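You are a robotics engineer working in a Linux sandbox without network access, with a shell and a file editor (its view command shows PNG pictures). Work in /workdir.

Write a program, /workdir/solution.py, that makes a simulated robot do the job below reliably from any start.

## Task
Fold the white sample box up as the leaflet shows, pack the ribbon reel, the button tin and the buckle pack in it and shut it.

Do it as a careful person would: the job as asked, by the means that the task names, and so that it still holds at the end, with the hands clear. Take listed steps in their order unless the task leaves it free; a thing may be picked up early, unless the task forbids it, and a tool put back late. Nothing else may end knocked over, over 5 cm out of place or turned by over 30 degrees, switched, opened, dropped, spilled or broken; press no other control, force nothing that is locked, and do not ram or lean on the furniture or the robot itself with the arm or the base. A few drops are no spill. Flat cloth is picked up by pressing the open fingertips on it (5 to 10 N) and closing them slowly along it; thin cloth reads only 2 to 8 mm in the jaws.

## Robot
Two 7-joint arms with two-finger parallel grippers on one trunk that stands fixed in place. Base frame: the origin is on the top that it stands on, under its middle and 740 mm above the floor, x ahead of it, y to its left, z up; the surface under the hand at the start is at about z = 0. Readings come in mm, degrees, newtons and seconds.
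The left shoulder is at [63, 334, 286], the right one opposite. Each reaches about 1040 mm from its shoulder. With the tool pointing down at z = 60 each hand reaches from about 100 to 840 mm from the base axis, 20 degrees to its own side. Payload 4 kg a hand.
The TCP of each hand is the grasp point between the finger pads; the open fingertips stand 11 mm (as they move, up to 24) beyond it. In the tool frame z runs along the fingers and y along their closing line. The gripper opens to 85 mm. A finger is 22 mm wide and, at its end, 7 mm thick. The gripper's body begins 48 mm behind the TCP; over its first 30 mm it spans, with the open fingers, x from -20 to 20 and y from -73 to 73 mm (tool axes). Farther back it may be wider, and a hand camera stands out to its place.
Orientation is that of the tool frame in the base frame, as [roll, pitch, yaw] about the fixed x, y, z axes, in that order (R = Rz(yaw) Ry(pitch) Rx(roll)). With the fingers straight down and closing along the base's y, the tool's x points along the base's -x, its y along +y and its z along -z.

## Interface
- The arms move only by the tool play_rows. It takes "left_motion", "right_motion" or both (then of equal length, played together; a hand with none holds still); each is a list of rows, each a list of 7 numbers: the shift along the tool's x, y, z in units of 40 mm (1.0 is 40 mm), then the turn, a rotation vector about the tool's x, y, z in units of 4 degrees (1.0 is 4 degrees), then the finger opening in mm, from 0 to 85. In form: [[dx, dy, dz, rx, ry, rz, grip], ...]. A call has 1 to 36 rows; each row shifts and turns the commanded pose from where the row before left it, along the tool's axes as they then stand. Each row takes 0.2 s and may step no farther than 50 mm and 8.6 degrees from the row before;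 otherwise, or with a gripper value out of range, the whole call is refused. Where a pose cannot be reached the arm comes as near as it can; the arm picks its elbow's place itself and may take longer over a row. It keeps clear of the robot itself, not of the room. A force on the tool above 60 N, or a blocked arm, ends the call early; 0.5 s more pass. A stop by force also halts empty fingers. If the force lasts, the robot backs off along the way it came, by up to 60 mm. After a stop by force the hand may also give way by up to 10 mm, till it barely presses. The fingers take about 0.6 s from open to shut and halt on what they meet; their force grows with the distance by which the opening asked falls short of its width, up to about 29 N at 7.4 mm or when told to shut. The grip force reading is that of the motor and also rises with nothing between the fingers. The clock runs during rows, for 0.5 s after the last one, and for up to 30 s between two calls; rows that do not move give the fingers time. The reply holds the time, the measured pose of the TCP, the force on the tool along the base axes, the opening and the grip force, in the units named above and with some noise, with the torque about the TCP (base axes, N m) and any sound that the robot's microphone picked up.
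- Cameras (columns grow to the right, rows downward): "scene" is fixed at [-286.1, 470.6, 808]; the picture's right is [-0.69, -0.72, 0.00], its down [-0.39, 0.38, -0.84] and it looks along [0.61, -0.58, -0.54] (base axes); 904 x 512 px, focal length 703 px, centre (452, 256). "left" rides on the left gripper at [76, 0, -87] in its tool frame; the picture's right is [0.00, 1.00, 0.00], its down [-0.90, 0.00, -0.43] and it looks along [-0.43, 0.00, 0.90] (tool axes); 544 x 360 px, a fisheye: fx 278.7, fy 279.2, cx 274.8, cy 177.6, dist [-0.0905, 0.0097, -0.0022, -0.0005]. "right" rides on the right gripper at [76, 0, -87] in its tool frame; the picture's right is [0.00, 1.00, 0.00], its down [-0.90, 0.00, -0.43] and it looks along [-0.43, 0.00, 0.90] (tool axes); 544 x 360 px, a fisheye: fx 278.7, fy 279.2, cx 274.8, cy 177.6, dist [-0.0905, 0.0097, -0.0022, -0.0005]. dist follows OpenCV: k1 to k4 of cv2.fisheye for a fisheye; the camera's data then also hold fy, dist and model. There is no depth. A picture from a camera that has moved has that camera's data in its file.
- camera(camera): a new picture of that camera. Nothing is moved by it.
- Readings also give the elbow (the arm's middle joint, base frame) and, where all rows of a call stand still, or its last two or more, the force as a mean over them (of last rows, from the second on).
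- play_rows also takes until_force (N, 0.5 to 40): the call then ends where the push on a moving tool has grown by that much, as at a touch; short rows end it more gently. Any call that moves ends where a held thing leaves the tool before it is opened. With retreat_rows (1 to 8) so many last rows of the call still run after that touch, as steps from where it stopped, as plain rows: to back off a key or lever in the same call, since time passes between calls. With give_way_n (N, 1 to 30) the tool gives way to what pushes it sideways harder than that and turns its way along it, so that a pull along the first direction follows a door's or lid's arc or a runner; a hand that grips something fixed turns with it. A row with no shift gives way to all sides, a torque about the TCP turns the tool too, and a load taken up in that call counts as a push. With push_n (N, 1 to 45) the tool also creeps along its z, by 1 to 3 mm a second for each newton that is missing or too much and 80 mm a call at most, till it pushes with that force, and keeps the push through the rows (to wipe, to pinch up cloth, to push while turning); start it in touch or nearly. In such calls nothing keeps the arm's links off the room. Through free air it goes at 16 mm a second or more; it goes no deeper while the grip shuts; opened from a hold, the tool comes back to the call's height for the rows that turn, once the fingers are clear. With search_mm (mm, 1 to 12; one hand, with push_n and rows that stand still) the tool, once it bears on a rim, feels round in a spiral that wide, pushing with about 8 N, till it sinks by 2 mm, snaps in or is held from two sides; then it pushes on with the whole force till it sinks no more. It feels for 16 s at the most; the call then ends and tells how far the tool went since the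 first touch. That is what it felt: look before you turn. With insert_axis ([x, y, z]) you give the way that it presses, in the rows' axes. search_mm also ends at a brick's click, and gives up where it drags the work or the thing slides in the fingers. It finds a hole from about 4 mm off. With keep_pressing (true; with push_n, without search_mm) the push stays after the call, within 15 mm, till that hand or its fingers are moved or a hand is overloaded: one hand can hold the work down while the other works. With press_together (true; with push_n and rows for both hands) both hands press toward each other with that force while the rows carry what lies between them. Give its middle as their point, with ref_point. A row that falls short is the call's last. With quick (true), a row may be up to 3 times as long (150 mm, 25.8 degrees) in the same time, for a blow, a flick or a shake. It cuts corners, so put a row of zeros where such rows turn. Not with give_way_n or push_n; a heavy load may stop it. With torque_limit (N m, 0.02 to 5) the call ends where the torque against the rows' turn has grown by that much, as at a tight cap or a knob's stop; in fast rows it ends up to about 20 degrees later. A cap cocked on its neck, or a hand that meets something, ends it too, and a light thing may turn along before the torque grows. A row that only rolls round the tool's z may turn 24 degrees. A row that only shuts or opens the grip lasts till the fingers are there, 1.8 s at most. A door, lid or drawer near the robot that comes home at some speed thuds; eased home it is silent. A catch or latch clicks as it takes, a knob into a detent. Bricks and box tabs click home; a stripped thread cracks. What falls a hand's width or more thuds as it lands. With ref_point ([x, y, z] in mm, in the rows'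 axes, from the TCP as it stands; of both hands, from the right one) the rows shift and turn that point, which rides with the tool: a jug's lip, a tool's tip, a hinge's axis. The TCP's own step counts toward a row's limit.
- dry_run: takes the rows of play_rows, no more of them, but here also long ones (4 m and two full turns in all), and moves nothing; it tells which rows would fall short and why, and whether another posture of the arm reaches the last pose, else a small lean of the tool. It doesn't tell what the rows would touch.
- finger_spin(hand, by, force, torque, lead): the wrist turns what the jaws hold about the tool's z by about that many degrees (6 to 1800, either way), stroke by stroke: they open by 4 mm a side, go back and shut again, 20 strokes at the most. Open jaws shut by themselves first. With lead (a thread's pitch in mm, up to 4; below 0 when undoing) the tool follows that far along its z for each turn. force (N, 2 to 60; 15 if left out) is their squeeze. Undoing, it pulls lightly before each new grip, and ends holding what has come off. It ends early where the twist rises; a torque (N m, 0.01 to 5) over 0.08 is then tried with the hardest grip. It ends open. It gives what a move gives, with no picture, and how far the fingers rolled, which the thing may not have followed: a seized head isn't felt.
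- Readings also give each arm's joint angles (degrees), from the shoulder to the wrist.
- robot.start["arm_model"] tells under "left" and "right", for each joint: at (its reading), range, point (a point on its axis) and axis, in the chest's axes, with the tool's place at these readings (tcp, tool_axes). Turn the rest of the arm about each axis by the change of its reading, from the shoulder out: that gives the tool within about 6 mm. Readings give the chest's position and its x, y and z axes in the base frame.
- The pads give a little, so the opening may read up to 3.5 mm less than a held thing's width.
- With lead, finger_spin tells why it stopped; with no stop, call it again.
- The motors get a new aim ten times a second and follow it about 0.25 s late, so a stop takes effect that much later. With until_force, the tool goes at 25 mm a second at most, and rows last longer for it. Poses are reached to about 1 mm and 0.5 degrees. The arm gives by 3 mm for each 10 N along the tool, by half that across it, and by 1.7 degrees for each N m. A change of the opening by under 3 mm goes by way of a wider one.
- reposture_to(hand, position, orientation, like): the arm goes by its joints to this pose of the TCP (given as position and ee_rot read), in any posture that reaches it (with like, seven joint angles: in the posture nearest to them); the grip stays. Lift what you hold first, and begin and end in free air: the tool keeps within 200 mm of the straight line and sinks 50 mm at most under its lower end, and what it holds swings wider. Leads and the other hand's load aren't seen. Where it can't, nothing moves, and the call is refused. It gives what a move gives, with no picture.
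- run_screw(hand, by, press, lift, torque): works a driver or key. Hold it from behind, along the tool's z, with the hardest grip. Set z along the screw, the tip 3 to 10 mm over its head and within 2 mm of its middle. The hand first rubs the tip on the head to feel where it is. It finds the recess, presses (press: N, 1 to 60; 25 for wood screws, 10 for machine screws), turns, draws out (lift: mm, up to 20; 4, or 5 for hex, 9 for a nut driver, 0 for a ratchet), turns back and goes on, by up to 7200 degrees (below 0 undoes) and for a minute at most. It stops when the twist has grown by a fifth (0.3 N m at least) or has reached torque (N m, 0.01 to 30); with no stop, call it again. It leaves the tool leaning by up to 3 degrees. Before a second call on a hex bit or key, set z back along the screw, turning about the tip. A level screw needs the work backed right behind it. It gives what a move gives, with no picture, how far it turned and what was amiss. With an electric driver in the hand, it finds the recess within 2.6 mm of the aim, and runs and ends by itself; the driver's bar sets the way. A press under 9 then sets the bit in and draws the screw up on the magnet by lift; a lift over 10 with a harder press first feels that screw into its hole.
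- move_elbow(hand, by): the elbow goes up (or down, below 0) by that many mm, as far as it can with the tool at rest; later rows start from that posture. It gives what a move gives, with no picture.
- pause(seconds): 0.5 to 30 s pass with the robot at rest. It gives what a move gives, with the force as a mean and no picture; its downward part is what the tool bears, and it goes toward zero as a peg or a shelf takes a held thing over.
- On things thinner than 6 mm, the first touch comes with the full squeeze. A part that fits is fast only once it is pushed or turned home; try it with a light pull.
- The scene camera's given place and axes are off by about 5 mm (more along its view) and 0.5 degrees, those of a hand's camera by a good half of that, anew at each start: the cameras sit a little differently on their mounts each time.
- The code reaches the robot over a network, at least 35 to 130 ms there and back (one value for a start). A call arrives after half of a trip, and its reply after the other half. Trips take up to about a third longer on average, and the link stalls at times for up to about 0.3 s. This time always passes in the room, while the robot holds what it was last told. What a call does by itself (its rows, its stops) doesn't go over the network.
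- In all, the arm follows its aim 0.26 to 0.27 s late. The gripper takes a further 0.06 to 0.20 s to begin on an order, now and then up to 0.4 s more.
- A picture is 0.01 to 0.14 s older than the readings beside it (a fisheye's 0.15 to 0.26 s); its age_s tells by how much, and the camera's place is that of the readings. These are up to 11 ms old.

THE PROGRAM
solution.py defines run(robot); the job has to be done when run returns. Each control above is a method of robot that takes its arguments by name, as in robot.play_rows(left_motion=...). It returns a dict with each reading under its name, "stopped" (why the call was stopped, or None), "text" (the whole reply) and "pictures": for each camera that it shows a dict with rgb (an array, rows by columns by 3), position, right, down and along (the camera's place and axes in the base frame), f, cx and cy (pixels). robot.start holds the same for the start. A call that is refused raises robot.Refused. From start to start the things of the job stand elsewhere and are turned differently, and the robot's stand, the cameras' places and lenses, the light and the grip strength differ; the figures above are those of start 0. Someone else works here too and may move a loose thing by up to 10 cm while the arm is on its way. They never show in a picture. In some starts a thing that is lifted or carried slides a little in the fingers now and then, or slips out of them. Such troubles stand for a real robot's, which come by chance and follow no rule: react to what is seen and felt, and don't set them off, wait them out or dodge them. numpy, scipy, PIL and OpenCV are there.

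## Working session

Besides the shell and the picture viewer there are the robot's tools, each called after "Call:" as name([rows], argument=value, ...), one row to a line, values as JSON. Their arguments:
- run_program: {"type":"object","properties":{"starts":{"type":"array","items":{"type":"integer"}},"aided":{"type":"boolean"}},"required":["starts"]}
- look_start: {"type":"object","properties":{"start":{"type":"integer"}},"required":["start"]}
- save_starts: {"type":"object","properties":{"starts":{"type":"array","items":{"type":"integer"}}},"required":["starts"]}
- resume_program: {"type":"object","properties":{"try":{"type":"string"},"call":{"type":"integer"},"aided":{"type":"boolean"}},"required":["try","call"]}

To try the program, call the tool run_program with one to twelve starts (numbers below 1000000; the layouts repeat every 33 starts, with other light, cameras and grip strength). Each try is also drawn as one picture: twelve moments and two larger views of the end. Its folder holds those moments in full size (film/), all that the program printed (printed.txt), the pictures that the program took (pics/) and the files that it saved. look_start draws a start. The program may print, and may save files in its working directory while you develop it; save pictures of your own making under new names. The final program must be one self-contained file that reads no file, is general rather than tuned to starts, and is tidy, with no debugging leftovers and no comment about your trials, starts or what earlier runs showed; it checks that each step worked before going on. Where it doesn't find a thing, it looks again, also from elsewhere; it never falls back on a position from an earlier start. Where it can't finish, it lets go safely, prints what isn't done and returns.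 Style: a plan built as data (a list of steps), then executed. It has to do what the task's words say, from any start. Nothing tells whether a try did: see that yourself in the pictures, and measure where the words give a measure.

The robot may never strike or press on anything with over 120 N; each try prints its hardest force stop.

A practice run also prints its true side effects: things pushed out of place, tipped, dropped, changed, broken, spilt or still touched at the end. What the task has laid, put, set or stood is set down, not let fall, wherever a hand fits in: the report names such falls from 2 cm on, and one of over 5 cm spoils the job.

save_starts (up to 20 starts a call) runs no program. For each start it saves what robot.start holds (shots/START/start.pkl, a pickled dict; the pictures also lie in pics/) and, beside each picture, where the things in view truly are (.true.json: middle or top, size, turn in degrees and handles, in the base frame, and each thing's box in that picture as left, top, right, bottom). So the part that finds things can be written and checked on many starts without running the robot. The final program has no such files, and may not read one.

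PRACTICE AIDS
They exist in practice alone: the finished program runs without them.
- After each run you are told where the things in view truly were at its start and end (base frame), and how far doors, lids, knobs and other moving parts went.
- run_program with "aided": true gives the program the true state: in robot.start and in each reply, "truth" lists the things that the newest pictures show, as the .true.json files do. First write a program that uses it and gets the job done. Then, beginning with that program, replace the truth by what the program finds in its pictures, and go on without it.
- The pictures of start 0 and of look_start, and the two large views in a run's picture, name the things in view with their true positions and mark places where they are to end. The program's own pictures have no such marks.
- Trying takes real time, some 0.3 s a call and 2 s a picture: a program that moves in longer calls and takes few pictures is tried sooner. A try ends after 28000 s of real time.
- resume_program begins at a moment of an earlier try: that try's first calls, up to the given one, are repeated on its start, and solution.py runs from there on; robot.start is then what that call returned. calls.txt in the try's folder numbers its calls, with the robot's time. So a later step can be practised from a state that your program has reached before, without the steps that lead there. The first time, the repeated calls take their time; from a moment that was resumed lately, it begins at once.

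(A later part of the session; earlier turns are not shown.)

```bash
cd /workdir; sed -n 330,665p dev/f_job.py
```

```text
    def next_step(self, todo):
        """The easiest of the steps that are due; where none is easy, the box is slid to a better place."""
        for step in todo:
            if step.action == "pack" and not step.ways:
                self.plan_packing(step, todo)
        for _ in range(4):
            due = [step for step in todo if step.stage == todo[0].stage]
            costs = [choose(step, self.box, self.room, self.held)[0] + 2 * step.troubles for step in due]
            step, walls = due[int(np.argmin(costs))], bool(wall_ways(self.angles))
            cost = min(costs) - 2 * step.troubles
            if walls and not self.placed:
                cost = max(choose(later, self.box, self.room, roughly=True)[0] for later in todo)
            self.placed = walls
            if cost < (5 if walls else 8):
                return step
            legs = best_slide(todo, self.box, self.angles, self.room, self.arms.random)
            if legs:
                self.slide(legs)
            elif np.isfinite(min(costs)):
                return step
        raise Trouble("the hands can't get at the box")

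    # ------------------------------------------------------------ folding

    def lift_edge(self, hand, way, inward, force):
        """Presses a fingertip against a flat panel's edge and slowly carries it up by friction.  Gives how far
        off its expected place the edge was."""
        arms, inward = self.arms, self.toward(inward)
        arms.reach(hand, *self.run_of(way, "near")[-1][:2])
        arms.touch(hand, -7 * Z, 2)
        arms.shift(hand, 12 * inward - 1.2 * Z, step=5)
        for _ in range(5):
            felt = arms.force(hand)
            missing = force + felt @ inward
            if missing < 2.5 and felt[2] > 1.5:
                break
            arms.shift(hand, min(missing / 2, 5) * inward + np.clip(felt[2] - 4, -3, 6) / 3.3 * Z)
        off = arms.pose(hand)[0] - self.run_of(way, "lift")[0][0]
        arms.move(hand, self.run_of(way, "lift", by=off + 1.5 * Z)[1:], step=3)
        return off * vec(1, 1, 0)

    def resisted(self, hand, seconds):
        """Keeps a crease bent until it has set, and tells whether its spring was felt."""
        return np.linalg.norm(self.arms.pause(hand, seconds)) > 1

    def let_set(self, hand, way, step, seconds=3):
        """Lets a bent crease set and spring back, and looks at it."""
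        step.begun = self.resisted(hand, seconds)
        self.arms.move(hand, self.run_of(way, "away"))
        self.check(step, step.begun)

    def fold(self, step):
        """Bends a panel well past upright, as it springs back."""
        hand, way = self.begin(step)
        off = self.lift_edge(hand, way, -PANELS[step.name][2], 14)
        self.arms.pause(hand, 2)
        for run in ("off", "beside"):
            self.arms.move(hand, self.run_of(way, run))
        self.arms.move(hand, self.run_of(way, "under", by=off / 2) + self.run_of(way, "over"))
        self.arms.move(hand, self.run_of(way, "over")[-1:])
        self.let_set(hand, way, step, 4)

    def tuck_in(self, step):
        arms = self.arms
        hand, way = self.begin(step)
        arms.move(hand, self.run_of(way, "near", "sweep"))
        felt = np.linalg.norm(arms.pause(hand, 3)[:2]) > 0.28
        arms.move(hand, self.run_of(way, "away"))
        self.check(step, felt)

    def curl(self, step):
        """Bends the front wall's lower crease first and its top one next, so that the inner one won't take all the bend."""
        arms = self.arms
        hand, way = self.begin(step)
        for force in (14, 9, 15, 9):
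            if not step.begun:
                self.lift_edge(hand, way, Y, force)
                step.begun = self.resisted(hand, 3)
                self.angles.update(front=17 * step.begun, top=9)
                arms.move(hand, self.run_of(way, "down"))
                self.locate()
        if not step.begun:
            raise Trouble("the front wall's edge keeps slipping off the finger")
        arms.move(hand, self.run_of(way, "curl")[:1] * 3 + self.run_of(way, "curl"))
        self.let_set(hand, way, step, 4)

    def lock(self, step):
        """Rolls the inner wall over the ears, draws its two tabs over their slots and presses till they click in."""
        arms = self.arms
        hand, way = self.begin(step)
        state = "standing" if self.angles["front"] > 80 else "sprung" if self.angles["inner"] else "curled"
        stopped = arms.play(hand, self.run_of(way, state, "down"), until_force=28)
        self.angles["inner"] = 0 if stopped and state == "sprung" else 35
        if stopped or arms.play(hand, self.run_of(way, "pinch"), step=4) or arms.close(hand) > 28:
            raise Trouble("the inner wall does not go down")
        for _ in range(4):
            if arms.reply[hand + "_finger_gap"] > 11.5 or arms.force(hand) @ self.toward(Y) < 4.5:
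                arms.shift(hand, self.toward(-6 * Y), step=2)
        if arms.reply[hand + "_finger_gap"] > 13:
            raise Trouble("the inner wall does not go home")
        arms.set_gap(hand, 30)
        arms.shift(hand, 50 * Z)
        for pose in self.run_of(way, "top"):
            arms.move(hand, [pose] * 3)
            arms.touch(hand, -15 * Z, 3)
            arms.stay(hand, 8, push=-22 * Z)
            arms.shift(hand, 20 * Z)
            if arms.clicks > 1:
                break
        arms.shift(hand, 40 * Z)
        self.check(step, arms.clicks > 0)
        if arms.clicks < 2 and step.troubles < 3:
            raise Trouble("the tabs have not clicked in")

    def swing_up(self, step):
        """Bends the back wall up, with the lid."""
        arms = self.arms
        hand, way = self.begin(step)
        arms.move(hand, self.run_of(way, "near"))
        arms.move(hand, self.run_of(way, "grip") * 2)
        if not 0.8 < arms.close(hand) < 8:
            raise Trouble("the lid's flap is not in the fingers")
        arms.move(hand, self.run_of(way, "swing"))
        self.let_set(hand, way, step)

    def push_up(self, step, force):
        """Gets a hand in under the open lid and pushes the back wall upright, against its ears."""
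        arms = self.arms
        hand, way = self.begin(step, force)
        arms.move(hand, self.run_of(way, "near", "lift"), step=25)
        if arms.play(hand, self.run_of(way, "under"), step=25, until_force=7):
            raise Trouble("the lid's edge catches on the hand")
        arms.move(hand, self.run_of(way, "up"), step=25)
        if arms.force(other(hand))[2] < 6:
            raise Trouble("the box has slipped from under the holding hand")
        return hand, way

    def stand_up(self, step):
        self.let_set(*self.push_up(step, 25), step, 4)

    def shut(self, step):
        """One hand pushes the lid over near its hinge; the other one holds the box and leads the flap in."""
        arms = self.arms
        hand, way = self.push_up(step, 20)
        self.angles.update(back=40, lid=20)
        if arms.play(hand, self.run_of(way, "over"), until_force=13):
            raise Trouble("the lid catches on something")
        self.angles.update(back=70, lid=50)
        (helper, guide), self.held = self.held, None
        arms.move(helper, self.run_of(guide, "ready"))
        arms.move(hand, self.run_of(way, "lower"))
        arms.move(helper, self.run_of(guide, "guide"))
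        for pose, back_off in zip(self.run_of(way, "tuck"), self.run_of(guide, "yielding")):
            arms.play(hand, [pose], until_force=11)
            arms.move(helper, [back_off])
        for pose in self.run_of(way, "home"):
            if arms.play(hand, [pose], until_force=9) and arms.tip_height(hand) > LID_TOP + 3:
                raise Trouble("the flap does not go in")
        arms.pause(hand, 5)
        arms.shift(hand, 40 * Z)
        self.make_room(hand, self.run_of(way, "front"))
        p, R, _ = self.run_of(way, "front")[0]
        arms.move(hand, [(p + 40 * Z, R)])
        arms.touch(hand, -46 * Z, 2)
        proud = arms.tip_height(hand) > LID_TOP + 1
        arms.shift(hand, 50 * Z)
        if proud:
            raise Trouble("the lid has not gone home")
        self.angles.update(step.result)
        self.allow_for(step)
        if not self.find_box() or min(self.angles["back"], self.angles["lid"]) < 80:
            raise Trouble("the lid is not seen to stay shut")

    # ------------------------------------------------------------ packing

    def plan_packing(self, step, todo):
        """The ways to pack a thing, with the box and the other things as they will be by then."""
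        earlier = [s for s in todo if s.stage < step.stage]
        angles = self.angles | {name: a for s in earlier for name, a in s.result.items()}
        packed = self.packed | {s.name: np.r_[SLOTS[s.name][:2], 90] for s in earlier if s.name in SLOTS}
        card = np.vstack([raised(angles)] + [thing_points(name, pose, CARD) for name, pose in packed.items()])
        around = [thing_points(name, *where) for name, where in self.loose.items() if name != step.name and name not in packed]
        around = np.vstack([*around, place(self.box, raised(self.angles)) if not earlier else [-1000 * Z]])
        step.ways = carry_ways(step.name, *self.loose[step.name], around, card, self.room)

    def pick_up(self, hand, name, pick):
        arms = self.arms
        before = self.loose[name][0]
        self.make_room(hand, posed(before, pick.runs["down"]))
        self.hover(hand, way_start(before, pick), 30)
        if not self.find_thing(name, self.views([hand]), 130):
            raise Trouble(f"the {name} is not where it was")
        pose = self.loose[name][0]
        pose[2] = before[2] + (pose[2] - before[2] + 90) % 180 - 90
        if np.linalg.norm((pose - before) * vec(1, 1, 1.5)) > 15:
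            raise Moved
        above, (p, R, _) = run = posed(pose, pick.runs["down"])
        arms.move(hand, [above])
        arms.reach(hand, p + 28 * Z, R)
        if arms.play(hand, [(p, R)], until_force=4) and arms.pose(hand)[0][2] > p[2] + 4:
            raise Trouble(f"the fingers don't get round the {name}")
        if min(abs(2 * THINGS[name].max(0) - 1.5 - arms.close(hand))) > 5:
            raise Trouble(f"the {name} is not in the fingers")
        arms.carried, self.origin = name, (hand, run)
        arms.shift(hand, 75 * Z, step=25)

    def feel_load(self, hand):
        """Makes sure that the hand still has what it picked up."""
        arms, name = self.arms, self.arms.carried
        if name and arms.reply[hand + "_finger_gap"] < 30:
            arms.carried, below = None, arms.pose(hand)[0] * vec(1, 1, 0)
            self.loose[name] = below, self.ground_at(below)
            self.fallen.add(name)
            raise Trouble(f"the {name} slipped from the fingers")

    def carry_over(self, hand, run):
        self.feel_load(hand)
        self.make_room(hand, run)
        try:
            self.hover(hand, (*run[0][:2], 0.0), 30, 40)
        finally:
            self.feel_load(hand)

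    def set_down(self, hand, run):
        """Lets go of what a hand carries only once it is felt to rest."""
        arms = self.arms
        above, (p, R, gap) = run
        try:
            arms.move(hand, [above[:2]])
            arms.reach(hand, p + 22 * Z, R, 1.5)
            if not arms.touch(hand, -30 * Z, 2):
                raise Trouble(f"the {arms.carried} does not come to rest")
        finally:
            self.feel_load(hand)
        arms.set_gap(hand, gap)
        arms.carried = None
        arms.shift(hand, 90 * Z, step=25)

    def seek(self, name):
        """Looks for a thing from higher up, in ever wider bounds."""
        for span in (150, 400, 800):
            if self.find_thing(name, self.overview(self.loose[name][0]), span):
                return
        raise Trouble(f"the {name} is not to be seen")

    def pack(self, step):
        name = step.name
        self.let_go()
        _, hand, way, _ = choose(step, self.box, self.room)
        step.ways = ()
        self.pick_up(hand, name, way.pick)
        self.carry_over(hand, self.run_of(way, "down"))
        self.locate()
        self.set_down(hand, self.run_of(way, "down"))
        self.loose[name] = np.r_[place(self.box, SLOTS[name])[:2], self.box[2] + 90], CARD
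        self.find_thing(name, self.views([hand]), 60)
        if not self.count_as_packed(name):
            raise Trouble(f"the {name} is not in the box")

    def count_as_packed(self, name):
        """Takes a thing off the list of loose ones, if it lies in the box."""
        if name in self.loose and self.loose[name][1] == CARD:
            pose, _ = self.loose.pop(name)
            self.packed[name] = np.r_[unplace(self.box, pose * vec(1, 1, 0))[:2], pose[2] - self.box[2]]
        return name in self.packed

    # ------------------------------------------------------------ the whole

    def release(self):
        """Puts back what a hand carries, and takes both hands off the box."""
        arms = self.arms
        if arms.carried:
            self.carry_over(*self.origin)
            self.set_down(*self.origin)
        for hand in HANDS:
            if self.held and self.held[0] == hand:
                continue
            if arms.reply[hand + "_finger_gap"] > arms.gap[hand] + 0.8:
                arms.set_gap(hand, min(arms.reply[hand + "_finger_gap"] + 20, 85))
            arms.shift(hand, np.clip(110 - arms.pose(hand)[0][2], 0, 80) * Z)
        self.let_go()

    def start_afresh(self, step):
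        self.allow_for(step, step.troubles)
        self.release()
        for hand in filter(self.arms.turned_over, HANDS):
            self.arms.rise(hand, 380, 750)
        self.find_box()
        if step.name in self.loose:
            step.ways = ()
            self.seek(step.name)

    def work_through(self, todo):
        """Takes the steps off the list as they get done."""
        self.survey()
        setbacks, upset = 0, None
        while todo:
            step, self.tried = todo[0], None
            try:
                if upset:
                    self.start_afresh(upset)
                step = self.next_step(todo)
                self.allow_for(step, step.troubles)
                getattr(self, step.action)(step)
                todo.remove(step)
                upset = None
            except (Moved, Trouble) as trouble:
                setbacks, upset = setbacks + 1, step
                step.troubles += isinstance(trouble, Trouble)
                if self.tried and isinstance(trouble, Trouble):
                    self.tried.cost += 1.5
                if step.troubles > 2 and self.count_as_packed(step.name):
                    print(f"The {step.name} fell over the box and is left as it lies: {trouble}.")
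                    todo.remove(step)
                elif step.troubles > 5 or setbacks > 30:
                    raise Trouble(str(trouble) or "things keep moving")

    def withdraw(self):
        if self.room:
            self.release()
            for hand in HANDS:
                self.park(hand)


def run(robot):
    job, todo = Job(robot), make_plan()
    try:
        job.work_through(todo)
        print("The box is folded, packed and shut.")
    except (Trouble, robot.Refused) as trouble:
        print(f"Stopped: {trouble}.  Not done: {', '.join(map(str, todo))}.")
    try:
        job.withdraw()
    except (Trouble, robot.Refused) as trouble:
        print(f"The hands are not clear: {trouble}.")
```

```bash
cd /workdir; cat tmp/lv6.py; echo -----; cat tmp/lv7.py; echo -----; cat dev/off.py; ls runs | tail -20
```

```text
import sys; sys.path.insert(0,'/workdir/dev'); sys.path.insert(0,'/workdir/tmp')
from off import *
from lv5 import printed
import inspect
src=open('/workdir/dev/d_sight.py').read(); a=src.index('def match('); b=src.index('def pattern(')
exec(src[a:b].replace('def match(','def scores_of(').replace('    k, i, j =','    return scores\n    k, i, j ='))
seen=set(); out=[]; part=int(sys.argv[1]); ds=[]
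for d in sorted(glob.glob('/workdir/runs/0[789]*'))[::-1]:
    fs=sorted(glob.glob(d+'/state0*.pkl')); n=d.split('start')[-1]
    if not fs or int(fs[0][-8:-4])>45 or n in seen or not glob.glob(d+'/pics/*.png') or int(d.split('/')[-1][:3])<79: continue
    seen.add(n); ds.append((d,n,fs))
for d,n,fs in ds[part::2]:
    L=pickle.load(open(d+'/looks.pkl','rb')); files=look_files(d); S=pickle.load(open(fs[0],'rb'))
    l=L[0]; V=views_of(l,files); s=sight_of(L[1]); s.state=S['sight']['state']; table=S['room'][0]
    T=next((x['T']['sample box leaflet'] for x in L if 'sample box leaflet' in x['T']),None)
    true=np.r_[place(vec(*T['centre'][:2],T['yaw']),-94*Y)[:2],T['yaw']] if T else S['room'][1]
    for v in V: v.planes['print']=np.where(v.hidden,np.nan,printed(s,v)).astype(np.float32)
    points, weights = pattern([oblong(LEAFLET_W, 264)], 33, 11)
    height = np.round((points[:, 1] + 132) / 33) / 9
    points = points[:, :1] * X + (height + 1 / 18)[:, None] * LEAFLET_TOP
    points[:, 2] = np.maximum(points[:, 2], 0)
    yaws = table[2] + np.r_[np.arange(-48, 49, 6), np.arange(132, 229, 6)]
    A=scores_of(s.evidence(V,'paper',-1),points,weights,table,500,yaws,12); B=scores_of(s.evidence(V,'print',0),points,weights,table,500,yaws,12)
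    for v in V:
        pts=v.position-v.position[2]*v.rays/np.minimum(v.rays[...,2:],-1e-3)
        v.planes['p2']=s.plane(v,'paper')*v.in_full(oblong_distance(TABLE,unplace(table,pts))<0)
    D=scores_of(s.evidence(V,'p2',-1),points,weights,table,500,yaws,12)
    G=level_grid(table,41,12); near=(np.linalg.norm(G[...,:2]-true[:2],axis=-1)<70)[None]&(abs(wrap(yaws-true[2]))<20)[:,None,None]
    far=(np.linalg.norm(G[...,:2]-true[:2],axis=-1)>110)[None]|(abs(wrap(yaws-true[2]))>30)[:,None,None]
    foot=np.array([(x,y,0) for x in(-210,210) for y in (0,193)])
    ok=np.array([oblong_distance(TABLE,unplace(table,G[:,:,None]+foot@spin(y).T)).max(-1)<30 for y in yaws])
    pickle.dump((A,B,D,near,far,ok,G,yaws,true,table),open(f'/workdir/tmp/lf_{n}.pkl','wb'))
-----
import sys; sys.path.insert(0,'/workdir/dev')
from off import *
R={}
for f in glob.glob('/workdir/tmp/lf_*.pkl'):
    A,B,D,near,far,ok,G,yaws,true,table=pickle.load(open(f,'rb')); n=f[16:-4]
    for name,C in dict(A=A,Aok=A-9*~ok,D=D,Dok=D-9*~ok,AB=A+B-9*~ok,DB=D+B-9*~ok,D2B=D+2*B-9*~ok,ADB=(A+D)/2+B-9*~ok).items():
        k,i,j=np.unravel_index(np.where(far,C,-9).argmax(),C.shape); e=unplace(true,G[i,j])
        k2,i2,j2=np.unravel_index(np.where(near,C,-9).argmax(),C.shape); e2=unplace(true,G[i2,j2])
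        R.setdefault(name,[]).append((C[near].max()-C[far].max(),C[near].max(),n,f"({e[0]:.0f},{e[1]:.0f},{wrap(yaws[k]-true[2]):.0f})",np.hypot(*e2[:2])))
for name,r in R.items():
    r.sort(); print(name,f"median margin {np.median([x[0] for x in r]):.2f} min score {min(x[1] for x in r):.2f} err {np.mean([x[4] for x in r]):.0f} max {max(x[4] for x in r):.0f}",*[f"{x[2]}:{x[0]:.2f}{x[3]}" for x in r[:5]])
-----
"""offline harness"""
import sys,glob,json,pickle,time,re; sys.path.insert(0,'/workdir/dev')
from layouts import *
for f in ('a_core','d_sight','b_ways','e_plan'): exec(open(f'/workdir/dev/{f}.py').read())
np.set_printoptions(precision=1,suppress=True,linewidth=200)
def data(f):
    c=json.load(open(f[:-4]+'.json')); c['rgb']=np.ascontiguousarray(cv2.imread(f)[...,::-1]); return c
CAM_AT=vec(76,0,-87); CAM_AX=np.array([[0,1,0],[-0.903,0,-0.43],[-0.43,0,0.903]])
def tool_of(c):
    R=np.array([c[k] for k in ('right','down','along')]).T@CAM_AX
    return vec(*c['position'])-R@CAM_AT,R
def balls_of(tools,gap=85):
    out=[FIXED_BALLS]
    for h,(p,R) in tools.items():
        out.append(np.c_[arm_centres(h,hand_centres(p[None],R[None],gap),posture(h,p[None],R[None])[1])[0],ARM_RADII])
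    return np.vstack(out)
def survey_views(n):
    fs=sorted(glob.glob(f'/workdir/runs/048_start{n}/pics/*.png')); cs=[(f[:-4].split('_')[-1],data(f)) for f in fs]
    tools={h:tool_of(c) for h,c in cs[:2]}; views=[]
    for i,(h,c) in enumerate(cs):
        if i==3: tools['right']=tool_of(cs[6][1])
        if h in HANDS: tools[h]=tool_of(c)
        views.append(View(h,c,balls_of(tools)))
    return views
def true_pose(T):
    b=T['white sample box']; pts=[(vec(0,0),vec(*b['centre'][:2]))]
    for k,(x,y) in {'lid':(0,219.05),'lid flap':(0,322),'inner wall':(0,-169.5),'right side':(122.25,0),'left side':(-122.25,0),'front wall':(0,-112.1),'back wall':(0,112.1),'wall top':(0,-141)}.items():
        if 'white sample box '+k in T: pts.append((vec(x,y),vec(*T['white sample box '+k]['centre'][:2])))
    a,c=(np.array(v) for v in zip(*pts)); A=(a-a.mean(0))@vec(1,0)+1j*((a-a.mean(0))@vec(0,1)); C=(c-c.mean(0))@np.array([1,1j])
    yaw=np.degrees(np.angle((C*A.conj()).sum())) if len(a)>2 else b['yaw']
    return vec(*(c.mean(0)-spin(yaw)[:2,:2]@a.mean(0)),yaw)
def diff(a,b): return vec(a[0]-b[0],a[1]-b[1],wrap(a[2]-b[2]))
SURVEYS=(33,34,35,36,38,42,43,47,49,50,55,64)
ROOMS=(0,1,2,3,5,9,10,14,16,17,22,31)
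def load_room(n):
    d=pickle.load(open(f'/workdir/tmp/room{n}.pkl','rb')); return Room(d['table'],d['leaflet'],d['board'],d['clutter']),d
def draw_room(room,boxes=(),label='',scale=3.0,pts=()):
    nx,ny=int(800/scale),int(460/scale)
    G=place(room.table,np.mgrid[-nx:nx,-ny:ny,:1][...,0].transpose(1,2,0)*scale)
    im=np.dstack([room.look_up(room.plan,G),room.look_up(room.space,G+20*Z),room.look_up(room.space,G+120*Z)]).transpose(1,0,2)[::-1]
    im=np.ascontiguousarray((np.clip(im,0,8)*20+70).astype(np.uint8))
    px=lambda p:(unplace(room.table,p)[...,:2]/scale*vec(1,-1)+vec(nx,ny))
    cv2.polylines(im,[px(place(room.table,np.c_[TABLE,np.zeros(4)])).astype(np.int32)],True,(0,0,0))
    for h in HANDS:
        cv2.circle(im,tuple(px(SHOULDER[h]).astype(int)),int(715/scale),(0,140,0) if h=='left' else (160,0,160)); cv2.putText(im,h[0].upper(),tuple(px(SHOULDER[h]).astype(int)+[-5,5]),0,0.5,(255,255,255),2)
    cv2.arrowedLine(im,tuple(px(vec(0,0,0)).astype(int)),tuple(px(vec(120,0,0)).astype(int)),(0,0,0))
    for pose,col in boxes:
        for name,(*_,o) in PANELS.items(): cv2.polylines(im,[px(place(pose,np.c_[o,np.zeros(len(o))])).astype(np.int32)],True,col,2 if name=='floor' else 1)
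    for p,col in pts: cv2.circle(im,tuple(px(vec(p[0],p[1],0)).astype(int)),1,col,-1)
    cv2.putText(im,label,(5,ny*2-6),0,0.55,(0,0,255),2)
    return im
def sheet(tiles,k=3,f='/workdir/tmp/col.png'):
    while len(tiles)%k: tiles.append(tiles[0]*0)
    cv2.imwrite(f,np.vstack([np.hstack(tiles[i:i+k]) for i in range(0,len(tiles),k)]))
def run_dir(suffix): return sorted(glob.glob(f'/workdir/runs/*{suffix}'))[-1]
def look_files(d):
    calls=[int(l.split()[0]) for l in open(d+'/calls.txt') if 'camera' in l]
    fs=[f for f in sorted(glob.glob(d+'/pics/*.png'),key=lambda f:int(f.split('/')[-1].split('_')[0])) if '/000_' not in f]
    return dict(zip(calls[-len(fs):],fs))
def load_looks(suffix):
    d=run_dir(suffix); return d,pickle.load(open(d+'/looks.pkl','rb')),look_files(d)
def views_of(l,files): return [View(c,data(files[k]),b) for c,k,b in zip(l['cams'],l['calls'],l['balls'])]
def room_of(d): return Room(*pickle.load(open(sorted(glob.glob(d+'/state*.pkl'))[0],'rb'))['room'])
def sight_of(l,true=False,room=None):
    s=Sight(); s.room=room; s.state,s.spread,s.table_green=l['state'].copy(),l['spread'].copy(),l['green']
    if true:
        for n in CREASES:
            if n in l['T']: s.state[3+CREASES.index(n)]=l['T'][n]['now']
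    return s
090_start99
091_start113
092_start113
093_start113
094_start113
095_start113
096_start131
097_start200
097_start201
097_start202
097_start203
097_start204
097_start205
097_start207
097_start208
097_start209
097_start210
097_start211
098_start201
098_start204
```

```bash
cd /workdir; python3 tmp/lv7.py; ls -d runs/*start77; d=$(ls -d runs/*start77 | tail -1); ls $d | head -30; head -20 $d/printed.txt | cut -c1-250
```

```text
A median margin 0.29 min score 0.53 err 16 max 55 201:-0.14(-89,361,3) 44:0.05(81,-74,33) 89:0.09(43,64,-168) 77:0.09(181,7,128) 52:0.10(-211,4,-52)
Aok median margin 0.29 min score -8.39 err 16 max 55 77:-8.91(181,7,128) 44:0.05(81,-74,33) 201:0.08(-1,136,-177) 89:0.09(43,64,-168) 52:0.10(-211,4,-52)
D median margin 0.31 min score 0.34 err 15 max 59 77:-0.24(-266,117,-40) 44:0.05(-48,48,159) 201:0.13(16,137,171) 52:0.15(65,-8,-178) 204:0.16(111,3,20)
Dok median margin 0.31 min score -8.66 err 15 max 59 77:-9.24(-266,117,-40) 44:0.05(-48,48,159) 201:0.13(16,137,171) 52:0.15(65,-8,-178) 204:0.16(111,3,20)
AB median margin 0.28 min score -8.39 err 22 max 66 77:-9.16(-312,97,-40) 44:0.03(81,-74,33) 52:0.05(-200,-9,-52) 201:0.09(-1,136,-177) 113:0.12(-96,-56,2)
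DB median margin 0.30 min score -8.62 err 19 max 67 77:-9.43(-312,97,-40) 44:0.06(-39,33,147) 80:0.16(-77,33,-160) 96:0.16(-57,-23,-31) 113:0.16(-96,-56,2)
D2B median margin 0.27 min score -8.56 err 27 max 67 77:-9.65(-312,97,-40) 44:0.03(-90,-65,-9) 59:0.06(-73,32,-34) 116:0.09(-49,119,176) 204:0.09(-85,5,-34)
ADB median margin 0.28 min score -8.52 err 19 max 67 77:-9.31(-312,97,-40) 44:0.08(81,-74,33) 201:0.13(-1,136,-177) 52:0.14(-189,-22,-52) 113:0.14(-96,-56,2)
runs/085_start77
runs/086_start77
calls.txt
film
film.png
log.txt
looks.pkl
pics
printed.txt
solution.py
state0017.pkl
state0052.pkl
state0103.pkl
state0115.pkl
state0142.pkl
state0167.pkl
state0224.pkl
state0276.pkl
state0327.pkl
state0362.pkl
state0390.pkl
state0441.pkl
state0471.pkl
state0484.pkl
state0510.pkl
state0530.pkl
state0553.pkl
The box is folded, packed and shut.
calls 595 t832 cpu73 slides 4 maxerr 2.1 short 0
```

```bash
cd /workdir; sed -n 1,330p dev/a_core.py
```

```text
"""Folds the white sample box, packs the three trimmings in it and shuts it.

Lengths are in mm, angles in degrees, forces in N.  The box frame has its origin on the table
under the middle of the box's floor, y toward the lid and z up.
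"""
import re
import time
from itertools import product

import cv2
import numpy as np
from scipy import ndimage, sparse
from scipy.sparse.csgraph import dijkstra
from scipy.spatial import cKDTree
from scipy.spatial.distance import cdist
from scipy.spatial.transform import Rotation

X, Y, Z = np.eye(3)
HANDS = ("left", "right")


class Trouble(Exception):
    """A step did not come out as it should."""


class Barred(Trouble):
    """There is no free path for a hand."""


# ---------------------------------------------------------------- geometry

def vec(*values):
    return np.array(values, float)


def unit(v):
    return v / np.linalg.norm(v, axis=-1, keepdims=True)


def sin(a):
    return np.sin(np.radians(a))


def cos(a):
    return np.cos(np.radians(a))


def bearing(v):
    return np.degrees(np.arctan2(v[..., 1], v[..., 0]))


def heading(a):
    return np.stack([cos(a), sin(a), np.zeros_like(a, dtype=float)], -1)


def wrap(a):
    return (a + 180) % 360 - 180


def turn(rotvec):
    return Rotation.from_rotvec(rotvec, degrees=True).as_matrix()


def spin(a):
    return turn(np.multiply.outer(a, Z))


def angle_between(R0, R1):
    return np.degrees(Rotation.from_matrix(R0.T @ R1).magnitude())


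def downward(yaw, lean=np.zeros(3)):
    """A tool that points down with its x toward yaw; the wrist then leans by the level vector lean."""
    return turn(np.cross(Z, lean)) @ spin(yaw) @ np.diag([1.0, -1.0, -1.0])


def place(pose, points):
    """Points of a frame that lies on the table at pose = (x, y, yaw), in the base frame."""
    return points @ spin(pose[2]).T + vec(pose[0], pose[1], 0)


def place_each(poses, points):
    return points @ spin(poses[:, 2]).transpose(0, 2, 1) + poses[:, None] * vec(1, 1, 0)


def unplace(pose, points):
    return (points - vec(pose[0], pose[1], 0)) @ spin(pose[2])


def segment_distance(points, a, b):
    d = points - a
    t = np.clip(d @ (b - a) / ((b - a) @ (b - a)), 0, 1)
    return np.linalg.norm(d - t[..., None] * (b - a), axis=-1)


def along(a, b, step):
    return np.linspace(a, b, max(2, int(np.ceil(np.linalg.norm(np.subtract(b, a)) / step)) + 1))


def inside(polygon, points):
    """Whether the points lie in a convex polygon."""
    edges = np.roll(polygon, -1, 0) - polygon
    d = points[..., None, :2] - polygon
    side = edges[:, 0] * d[..., 1] - edges[:, 1] * d[..., 0]
    return (side >= 0).all(-1) | (side <= 0).all(-1)


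def both_sides(*right_half):
    return [*right_half, *[(-x, y) for x, y in right_half[::-1]]]


def oblong(width, length):
    return np.array(both_sides((width / 2, -length / 2), (width / 2, length / 2)))


def oblong_distance(outline, points):
    beyond = abs(points[..., :2]) - outline.max(0)
    return np.linalg.norm(np.maximum(beyond, 0), axis=-1) + np.minimum(beyond.max(-1), 0)


def disc(width):
    return width / 2 * heading(np.arange(0, 360, 15))[:, :2]


# ---------------------------------------------------------------- the box

CARD = 3.0
HALF_W, HALF_D, WALL = 96.5, 86.6, 51.0
EAR_Y, LID_HALF_W, LID_Y, FLAP_Y = 83.2, 92.1, 137.6, 300.5
TOP_Y, INNER_Y, INNER_END = -137.6, -144.4, -192.3


def blank_panels():
    """name: (parent, point of the crease, direction from the crease into the panel, outline), as cut."""
    panels = {
        "floor": (None, None, None, both_sides((HALF_W, -HALF_D), (HALF_W, HALF_D))),
        "front": ("floor", -HALF_D * Y, -Y, both_sides((HALF_W, TOP_Y), (HALF_W, -HALF_D))),
        "top": ("front", TOP_Y * Y, -Y, both_sides((92.5, INNER_Y), (92.5, TOP_Y))),
        "inner": ("top", INNER_Y * Y, -Y, both_sides((90, INNER_END), (93.8, INNER_Y))),
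        "back": ("floor", HALF_D * Y, Y, both_sides((95, HALF_D), (95, LID_Y))),
        "lid": ("back", LID_Y * Y, Y, both_sides((LID_HALF_W, LID_Y), (LID_HALF_W, FLAP_Y))),
        "flap": ("lid", FLAP_Y * Y, Y, both_sides((88, FLAP_Y), (75.5, 343.3))),
    }
    for s, hand in ((-1, "left"), (1, "right")):
        def mirrored(*points, ys=1):
            return [(s * x, ys * y) for x, y in points]
        panels[hand + " side"] = ("floor", s * HALF_W * X, s * X,
                                  mirrored((HALF_W, -EAR_Y), (147.3, -EAR_Y), (147.3, EAR_Y), (HALF_W, EAR_Y)))
        panels[hand + " wing"] = ("lid", s * LID_HALF_W * X + 231 * Y, s * X,
                                  mirrored((LID_HALF_W, 142), (103, 147), (118, 163), (128, 180), (134.7, 193),
                                           (134.7, 277.5), (LID_HALF_W, 295)))
        for ys, end in ((-1, "front"), (1, "back")):
            panels[f"{hand} {end} ear"] = (hand + " side", ys * EAR_Y * Y, ys * Y,
                                           mirrored((98.5, EAR_Y), (145.4, EAR_Y), (145.4, 123), (135.7, 141.3),
                                                    (98.5, 141.3), ys=ys))
    return {name: (*p[:3], np.array(p[3], float)) for name, p in panels.items()}


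PANELS = blank_panels()


def panel_frames(angles):
    """For each panel, (R, t) that takes its flat points to the box frame with the creases at these angles."""
    frames = {"floor": (np.eye(3), np.zeros(3))}
    for name, (parent, point, outward, _) in PANELS.items():
        if parent:
            R0, t0 = frames[parent]
            R = turn(np.cross(outward, Z) * angles.get(name, 0))
            pivot = point + CARD / 2 * Z
            frames[name] = (R0 @ R, R0 @ (pivot - R @ pivot) + t0)
    return frames


def panel_samples(outline, step=12):
    rim = np.vstack([along(a, b, step) for a, b in zip(outline, np.roll(outline, -1, 0))])
    lo, hi = outline.min(0), outline.max(0)
    grid = np.mgrid[lo[0]:hi[0]:step, lo[1]:hi[1]:step].reshape(2, -1).T
    flat = np.vstack([rim, grid[inside(outline, grid)]])
    return np.c_[flat, np.full(len(flat), CARD / 2)]


SAMPLES = {name: panel_samples(panel[3]) for name, panel in PANELS.items()}
BORDERS = {name: np.vstack([along([*a, CARD / 2], [*b, CARD / 2], 25)[1:] for a, b in zip(outline, np.roll(outline, -1, 0))])
           for name, (*_, outline) in PANELS.items()}


def card_points(angles, samples=SAMPLES):
    """Points all over the card, or along the panels' borders, in the box frame."""
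    return np.vstack([samples[name] @ R.T + t for name, (R, t) in panel_frames(angles).items()])


# ---------------------------------------------------------------- the robot's shape and reach

UPPER_ARM, FOREARM, WRIST_TO_TCP = 420.8, 314.3, 309.5
SHOULDER = {"left": vec(60, 330, 285.7), "right": vec(60, -330, 285.7)}
POLE = [(vec(0, 0, 0), vec(0, 0, 40), 52), (vec(-80, 0, 105), vec(52, 0, 105), 34),
        (vec(0, 0, 110), vec(-250, 0, 1060), 32)]
FEET = [(s * vec(1, 1, 0), s + 10 * Z, 50) for s in SHOULDER.values()]
FIXED_BALLS = np.array([(*p, r) for a, b, r in POLE + FEET for p in along(a, b, r)])


def other(hand):
    return HANDS[1 - HANDS.index(hand)]


def tip_length(gap):
    """How far the fingertips stand beyond the TCP."""
    return np.interp(gap, (0, 20, 40, 60, 85), (24, 24.2, 22.8, 18.8, 11.2))


def lowest_tip(R, gap):
    """How far the fingertips reach below the TCP."""
    return -min((R @ vec(x, y, tip_length(gap)))[2] for x in (-11, 11) for y in (-gap / 2 - 7, gap / 2 + 7))


def hand_balls(gap):
    """Balls (x, y, z, radius) that cover a hand, in the tool frame; the fingers' come first."""
    tip, y = tip_length(gap), gap / 2
    pairs = [(0, y + 3, tip - 10, 11), (0, y + 5, tip - 28, 12), (0, y + 12, tip - 48, 17),
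             (0, 28 + 0.7 * y, tip - 68, 19), (0, 44 + 0.25 * y, -64 - 0.25 * y, 20), (0, 18, -74, 26),
             (56, 28, -152, 25)]
    singles = [(0, 0, -112, 41), (-42, 0, -102, 22), (80, 0, -100, 23), (52, 0, -112, 14),
               (0, 0, -150, 39), (0, 0, -190, 39), (0, 0, -230, 39), (0, 0, -268, 42), (0, 0, -WRIST_TO_TCP, 50)]
    return np.array([(x, s * y, z, r) for x, y, z, r in pairs for s in (1, -1)] + singles)


def hand_centres(P, R, gap):
    """Centres (n, balls, 3) of a hand's balls at n poses."""
    gaps = np.broadcast_to(gap, len(P))
    kinds, index = np.unique(gaps, return_inverse=True)
    local = np.array([hand_balls(g)[:, :3] for g in kinds])[index]
    return P[:, None] + local @ R.transpose(0, 2, 1)


HAND_RADII = hand_balls(0)[:, 3]
FOREARM_AT, UPPER_AT = vec(0.17, 0.34, 0.5, 0.67, 0.84, 1.0), vec(0.15, 0.3, 0.45, 0.6, 0.75, 0.88)
ARM_RADII = np.r_[HAND_RADII, 44, 44, 46, 48, 50, 58, np.full(6, 52)]


def arm_centres(hand, centres, elbow):
    """Adds the balls of the forearm and the upper arm to those of a hand."""
    wrist, shoulder = centres[:, -1], SHOULDER[hand]
    return np.concatenate([centres, wrist[:, None] + FOREARM_AT[:, None] * (elbow - wrist)[:, None],
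                           shoulder + UPPER_AT[:, None] * (elbow - shoulder)[:, None]], 1)


def posture(hand, P, R):
    """The elbow-up posture at n poses: the room left to the joints' ends (as mm), the elbow, the last joint."""
    axis = R[:, :, 2]
    reach = P - WRIST_TO_TCP * axis - SHOULDER[hand]
    d = np.linalg.norm(reach, axis=1)
    toward = reach / d[:, None]
    hinge = unit(np.cross(Z, toward))
    first = np.clip((UPPER_ARM ** 2 - FOREARM ** 2 + d ** 2) / (2 * d), 0, UPPER_ARM)
    upper = first[:, None] * toward + np.sqrt(UPPER_ARM ** 2 - first ** 2)[:, None] * np.cross(toward, hinge)
    forearm = unit(reach - upper)
    bend = np.degrees(np.arccos(np.clip((forearm * axis).sum(1), -1, 1)))
    wrist_hinge = np.cross(forearm, axis)
    wrist_hinge = unit(wrist_hinge * np.sign((wrist_hinge * hinge).sum(1))[:, None] + 0.1 * hinge)
    roll = np.degrees(np.arctan2((wrist_hinge * R[:, :, 0]).sum(1), -(wrist_hinge * R[:, :, 1]).sum(1)))
    room = np.min([722 - d, d - 246, 3 * (115 - bend), 1.5 * (170 - abs(roll)), 2 * (170 - abs(bearing(reach))),
                   np.hypot(reach[:, 0], reach[:, 1]) - 120], 0)
    return room, SHOULDER[hand] + upper, roll


def arm_balls(hand, poses):
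    """Centres of the whole arm's balls at poses (p, R, gap)."""
    P, R, gaps = (np.array(column) for column in zip(*poses))
    return arm_centres(hand, hand_centres(P, R, gaps), posture(hand, P, R)[1])


def to_chart(hand, P, R):
    """Poses as (bearing, radius and height of the wrist, lean out and across, roll): straight lines
    in these terms keep the tool pointing down and never wind the wrist past its end."""
    wrist = P - WRIST_TO_TCP * R[:, :, 2] - SHOULDER[hand] * vec(1, 1, 0)
    azimuth = bearing(wrist)
    local = spin(-azimuth) @ R
    up = -local[:, :, 2]
    lean = np.degrees(np.arccos(np.clip(up[:, 2], -1, 1)))[:, None] * heading(bearing(up))
    roll = bearing((turn(-np.cross(Z, lean)) @ local)[:, :, 0])
    return np.c_[azimuth, np.hypot(wrist[:, 0], wrist[:, 1]), wrist[:, 2], lean[:, :2], roll]


def from_chart(hand, C):
    R = spin(C[:, 0]) @ downward(C[:, 5], np.c_[C[:, 3:5], np.zeros(len(C))])
    wrist = SHOULDER[hand] * vec(1, 1, 0) + C[:, 1:2] * heading(C[:, 0]) + C[:, 2:3] * Z
    return wrist + WRIST_TO_TCP * R[:, :, 2], R


CHART_SCALE = vec(8, 1, 1, 5.5, 5.5, 3)
OPEN_AIR = (-160, 240, 380, -15, -15, -150), (160, 660, 900, 15, 15, 150)
TUCKED_IN = (-160, 222, 420, 10, -8, -150), (160, 240, 480, 20, 8, 150)


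TABLE, BOARD, BOARD_HEIGHT = oblong(1500, 800), oblong(100, 280), 9.0
LEAFLET_W, LEAFLET_TOP, LEAFLET_HEEL = 420, vec(0, 135, 265), vec(0, 193, 0)
THING_HEIGHT, CLUTTER_HEIGHT = 18.5, 110.0


class Room:
    """Distances to what the arms and the box must keep clear of.  The wall is behind the table's +y edge."""

    STEP, CORNER, CELLS = 12.0, vec(-840, -1200, 0), (166, 201, 76)

    def __init__(self, table, leaflet, board, clutter):
        self.table, self.board = table, board
        grid = np.moveaxis(np.indices(self.CELLS), 0, -1) * self.STEP + self.CORNER
        ground, z = grid[:, :, :1], grid[:1, :1, :, 2]
        wall = TABLE[:, 1].max() + 5 - unplace(table, ground)[..., 1]
        low = [(oblong_distance(BOARD, unplace(board, ground)), BOARD_HEIGHT + THING_HEIGHT),
               (cKDTree(clutter).query(ground)[0] - 10, CLUTTER_HEIGHT)]
        q = unplace(leaflet, grid)
        aside = np.maximum(abs(q[..., 0]) - LEAFLET_W / 2, 0)
        q[..., 0] = 0
        tent = np.hypot(aside, np.min([segment_distance(q, np.zeros(3), end) for end in (LEAFLET_TOP, LEAFLET_HEEL)], 0)) - 5
        self.plan = np.min([wall, tent[:, :, :1], *(d for d, _ in low)], 0)[..., 0]
        self.space = np.minimum(tent, wall)
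        for d, height in low:
            self.space = np.minimum(self.space, np.hypot(np.maximum(d, 0), np.maximum(z - height, 0)))
        for a, b, r in POLE + FEET:
            self.space = np.minimum(self.space, segment_distance(grid, a, b) - r)

    def look_up(self, field, points):
        cells = np.moveaxis((points - self.CORNER) / self.STEP, -1, 0)[:field.ndim]
        return ndimage.map_coordinates(field, cells, order=1, mode="nearest")

    def clearance(self, centres, skip=0):
        """Of whole arms (n, balls, 3), but for their first balls and the root of the upper arm."""
        keep = np.r_[skip:len(ARM_RADII) - len(UPPER_AT), -3, -2, -1]
        return (self.look_up(self.space, centres[:, keep]) - ARM_RADII[keep]).min(1)
```

```bash
cd /workdir; sed -n 330,580p dev/a_core.py
```

```text
        return (self.look_up(self.space, centres[:, keep]) - ARM_RADII[keep]).min(1)

    def card_clearance(self, poses, card):
        """Of points of the box at many poses.  Flat card passes under the robot's feet."""
        flat = card[:, 2] < CARD + 2
        return np.hstack([self.look_up(self.plan, place_each(poses, card[flat])),
                          self.look_up(self.space, place_each(poses, card[~flat]))]).min(1)

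    def on_table(self, points):
        """How far the points lie within the table's edges."""
        return -oblong_distance(TABLE, unplace(self.table, points))


def ball_gap(a, radii_a, b, radii_b):
    """Least gap of each of n sets of balls a (n, k, 3) to all the balls b (..., m, 3)."""
    b = b.reshape(-1, 3)
    d = cdist(a.reshape(-1, 3), b) - np.resize(radii_b, len(b))
    return (d.min(1).reshape(a.shape[:2]) - radii_a).min(1)


def connect(start, goal, advance, sample):
    """A path between two points, found by growing a tree from each; or None.
    advance(a, b) tells how far one gets from a straight toward b."""
    trees = [[start]], [[goal]]
    for i in range(800):
        aim, branches = sample(), {}
        for side in (i % 2, 1 - i % 2):
            near = min(trees[side], key=lambda branch: np.linalg.norm(branch[-1] - aim))
            aim = advance(near[-1], aim)
            branches[side] = near + [aim]
            trees[side].append(branches[side])
        if branches[0][-1] is branches[1][-1]:
            break
    else:
        return None
    points = branches[0] + branches[1][-2::-1]
    points = [point for a, b in zip(points, points[1:]) for point in along(a, b, 120)[1:]]
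    path = [start]
    while points:
        far = next((k for k in range(len(points) - 1, 0, -1) if advance(path[-1], points[k]) is points[k]), 0)
        path, points = path + [points[far]], points[far + 1:]
    return path


# ---------------------------------------------------------------- moving the arms

class Arms:
    """The robot's controls, in terms of poses in the base frame."""

    def __init__(self, robot):
        self.robot = robot
        self.reply = robot.start
        self.gap = {hand: 85.0 for hand in HANDS}
        self.carried, self.clicks = None, 0
        self.random = np.random.default_rng(0)

    def call(self, control, **arguments):
        self.reply = getattr(self.robot, control)(**arguments)
        self.clicks += str(self.reply.get("heard")).count("click")

    def pose(self, hand):
        return (vec(*self.reply[hand + "_position"]),
                Rotation.from_euler("xyz", self.reply[hand + "_ee_rot"], degrees=True).as_matrix())

    def force(self, hand):
        return vec(*self.reply[hand + "_contact_force"])

    def tip_height(self, hand):
        p, R = self.pose(hand)
        return p[2] - lowest_tip(R, self.gap[hand])

    def chart(self, hand):
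        return to_chart(hand, *(part[None] for part in self.pose(hand)))[0]

    def centres(self, hand):
        p, R = self.pose(hand)
        return arm_centres(hand, hand_centres(p[None], R[None], self.gap[hand]), vec(*self.reply[hand + "_elbow"])[None])

    def rows(self, hand, poses, step, twist):
        """The rows that lead through the poses, each with the pose that it ends at."""
        p, R = self.pose(hand)
        rows = []
        for p1, R1, *gap in poses:
            self.gap[hand] = float(gap[0]) if gap else self.gap[hand]
            rotvec = Rotation.from_matrix(R.T @ R1).as_rotvec(degrees=True)
            n = int(np.ceil(max(np.linalg.norm(p1 - p) / step, np.linalg.norm(rotvec) / twist, 1)))
            shift = (p1 - p) / n
            for _ in range(n):
                row = [*(R.T @ shift / 40).tolist(), *(rotvec / n / 4).tolist(), self.gap[hand]]
                p, R = p + shift, R @ turn(rotvec / n)
                rows.append((row, (p, R, self.gap[hand])))
        return rows

    def play(self, hand, poses, step=48, twist=8.4, push=None, **options):
        """Moves through poses (p, R) or (p, R, gap); push is a force (base frame) to keep up meanwhile.
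        Returns whether a stop ended the move.  Card that slides off an empty hand doesn't stop it."""
        while poses:
            if push is not None:
                options.update(push_n=float(np.linalg.norm(push)), insert_axis=unit(push @ self.pose(hand)[1]).tolist())
            rows, ends = zip(*self.rows(hand, poses, step, twist))
            self.call("play_rows", **{hand + "_motion": list(rows[:36])}, **options)
            stop, done = self.reply["stopped"], 36
            if stop:
                if "left the tool" not in stop or self.carried:
                    return True
                done = max(1, int(re.search(r"row (\d+)", stop)[1]) - 1)
            poses = ends[done:]
        return False

    def move(self, hand, poses, **options):
        """The same, where nothing should stop the hand."""
        if self.play(hand, poses, **options) or np.linalg.norm(self.pose(hand)[0] - poses[-1][0]) > 25:
            raise Trouble(f"the {hand} hand was stopped on its way")

    def can_follow(self, hand, poses):
        """Asks the robot, with nothing moving, whether the hand gets to all these poses."""
        gap = self.gap[hand]
        rows = [row for row, _ in self.rows(hand, poses[::-1 - len(poses) // 36][::-1], 1000, 180)]
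        self.gap[hand] = gap
        text = self.robot.dry_run(**{hand + "_motion": rows})["text"]
        return all(float(by) < 3 for by in re.findall(r"short by ([\d.]+) mm", text))

    def reach(self, hand, p, R, within=0.8):
        """Goes straight to a pose and takes out the error that a long move leaves."""
        for _ in range(3):
            if np.linalg.norm(self.pose(hand)[0] - p) < within and angle_between(self.pose(hand)[1], R) < 1:
                return
            self.move(hand, [(p, R)])
        if np.linalg.norm(self.pose(hand)[0] - p) > within + 3:
            raise Trouble(f"the {hand} hand does not reach its pose")

    def raise_elbow(self, hand):
        """Brings the elbow back to where the plans take it to be."""
        highest = posture(hand, *(part[None] for part in self.pose(hand)))[1][0]
        if np.linalg.norm(highest - self.reply[hand + "_elbow"]) > 60:
            self.call("move_elbow", hand=hand, by=400)

    def rise(self, hand, radius, height):
        """Takes a hand high up and its arm into the posture that the plans take it to have."""
        here, side = self.chart(hand), 1 if hand == "right" else -1
        self.play(hand, self.thin_out(hand, [here, np.r_[here[:2], max(here[2], 690), here[3:]]]))
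        last_joint = np.clip(self.reply[hand + "_joint angles"][-1], -120, 120)
        goal = vec(here[0], radius, height, 0, 0, side * last_joint)
        (p,), (R,) = from_chart(hand, goal[None])
        try:
            self.call("reposture_to", hand=hand, position=p.tolist(),
                      orientation=Rotation.from_matrix(R).as_euler("xyz", degrees=True).tolist(),
                      like=vec(side * here[0], 10, 0, 70, 0, 100, last_joint).tolist())
        except self.robot.Refused:
            self.play(hand, self.thin_out(hand, [self.chart(hand), goal]))
            self.raise_elbow(hand)

    def turned_over(self, hand):
        """Whether the arm has got into the posture in which its first joint points away from the hand."""
        first = self.reply[hand + "_joint angles"][0] * (1 if hand == "right" else -1)
        return abs(first - self.chart(hand)[0]) > 85

    def travel(self, hand, route):
        """Follows a route in stretches, as the elbow lags on a long one.  Returns whether it got to the end."""
        for start in range(0, len(route), 12):
            stretch = route[start:start + 12]
            if self.play(hand, stretch) or np.linalg.norm(self.pose(hand)[0] - stretch[-1][0]) > 25:
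                return False
            self.raise_elbow(hand)
        return True

    def shift(self, hand, by, **options):
        p, R = self.pose(hand)
        return self.play(hand, [(p + by, R)], **options)

    def touch(self, hand, by, force=2.5):
        return self.shift(hand, by, step=5, until_force=force)

    def stay(self, hand, rows, **options):
        return self.play(hand, [self.pose(hand)] * rows, **options)

    def set_gap(self, hand, gap):
        if gap != self.gap[hand]:
            self.gap[hand] = float(gap)
            self.call("play_rows", **{hand + "_motion": [[0, 0, 0, 0, 0, 0, float(gap)]]})

    def close(self, hand):
        """Shuts the fingers and gives the width of what is between them."""
        self.gap[hand] = 0.0
        self.call("play_rows", **{hand + "_motion": [[0, 0, 0, 0, 0, 0, 0]]})
        return self.reply[hand + "_finger_gap"]

    def pause(self, hand, seconds):
        """Gives the mean force on a hand meanwhile."""
        self.call("pause", seconds=seconds)
        return vec(*self.reply[hand + "_mean force"])

    def picture(self, camera):
        return self.robot.camera(camera=camera)["pictures"][camera]

    def balls(self):
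        """Balls (x, y, z, radius) that cover the whole robot."""
        return np.vstack([FIXED_BALLS, *(np.c_[self.centres(hand)[0], ARM_RADII] for hand in HANDS)])

    def route(self, hand, p, R, gap, room, card, margin=22, behind=0):
        """Poses that lead the hand to (p, R), clear of the room, the card and the other arm; or None.
        The elbow gets no farther behind the shoulder than told, since there the arm may turn over into another posture."""
        others, tree = self.centres(other(hand)), cKDTree(card)
        widest = max(gap, self.gap[hand])

        def clearance(C):
            P, Rs = from_chart(hand, C)
            joints, elbow, _ = posture(hand, P, Rs)
            hands = [hand_centres(P, Rs, g) for g in {gap, widest}]
            arm = arm_centres(hand, hands[0], elbow)
            ahead = ((elbow - SHOULDER[hand]) * heading(C[:, 0])).sum(1) + margin + behind - 12
            return np.min([joints + margin, ahead, room.clearance(arm), ball_gap(arm, ARM_RADII, others, ARM_RADII) - 5]
                          + [(np.minimum(tree.query(h)[0], h[..., 2]) - HAND_RADII).min(1) for h in hands], 0)

        here = self.pose(hand)
        ends = to_chart(hand, np.array([here[0], p]), np.array([here[1], R])) * CHART_SCALE
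        at_ends = np.minimum(clearance(ends / CHART_SCALE), margin) - 3

        def advance(a, b):
            C = along(a, b, 16)
            blocked = clearance(C / CHART_SCALE) < np.minimum((at_ends + 0.15 * cdist(C, ends)).min(1), margin)
            return C[max(blocked.argmax() - 2, 0)] if blocked.any() else b

        def sample():
            kind = self.random.integers(3)
            if kind == 2:
                return ends[self.random.integers(2)] + self.random.normal(size=6) * 90 + 100 * np.eye(6)[2]
            return self.random.uniform(*(OPEN_AIR, TUCKED_IN)[kind]) * CHART_SCALE

        for rise in (0, 40, 90, 160, 250, 330):
            lifted = ends.copy()
            lifted[:, 2] = np.maximum(ends[:, 2], ends[:, 2].min() + rise)
            path = [ends[0], *lifted, ends[1]] if rise else list(ends)
            if all(advance(a, b) is b for a, b in zip(path, path[1:])):
                break
        else:
            path = connect(*ends, advance, sample) if at_ends[1] > -15 else None
        return path and self.thin_out(hand, np.array(path) / CHART_SCALE)

    @staticmethod
    def thin_out(hand, path):
        """Poses along a path of the chart, each as far from the last as one row goes."""
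        poses = []
        for a, b in zip(path, path[1:]):
            P, R = from_chart(hand, along(a * CHART_SCALE, b * CHART_SCALE, 4) / CHART_SCALE)
            last = 0
            for i in range(1, len(P)):
                if i == len(P) - 1 or np.linalg.norm(P[i + 1] - P[last]) > 47 or angle_between(R[last], R[i + 1]) > 8.2:
                    poses.append((P[i], R[i]))
                    last = i
        return poses
```

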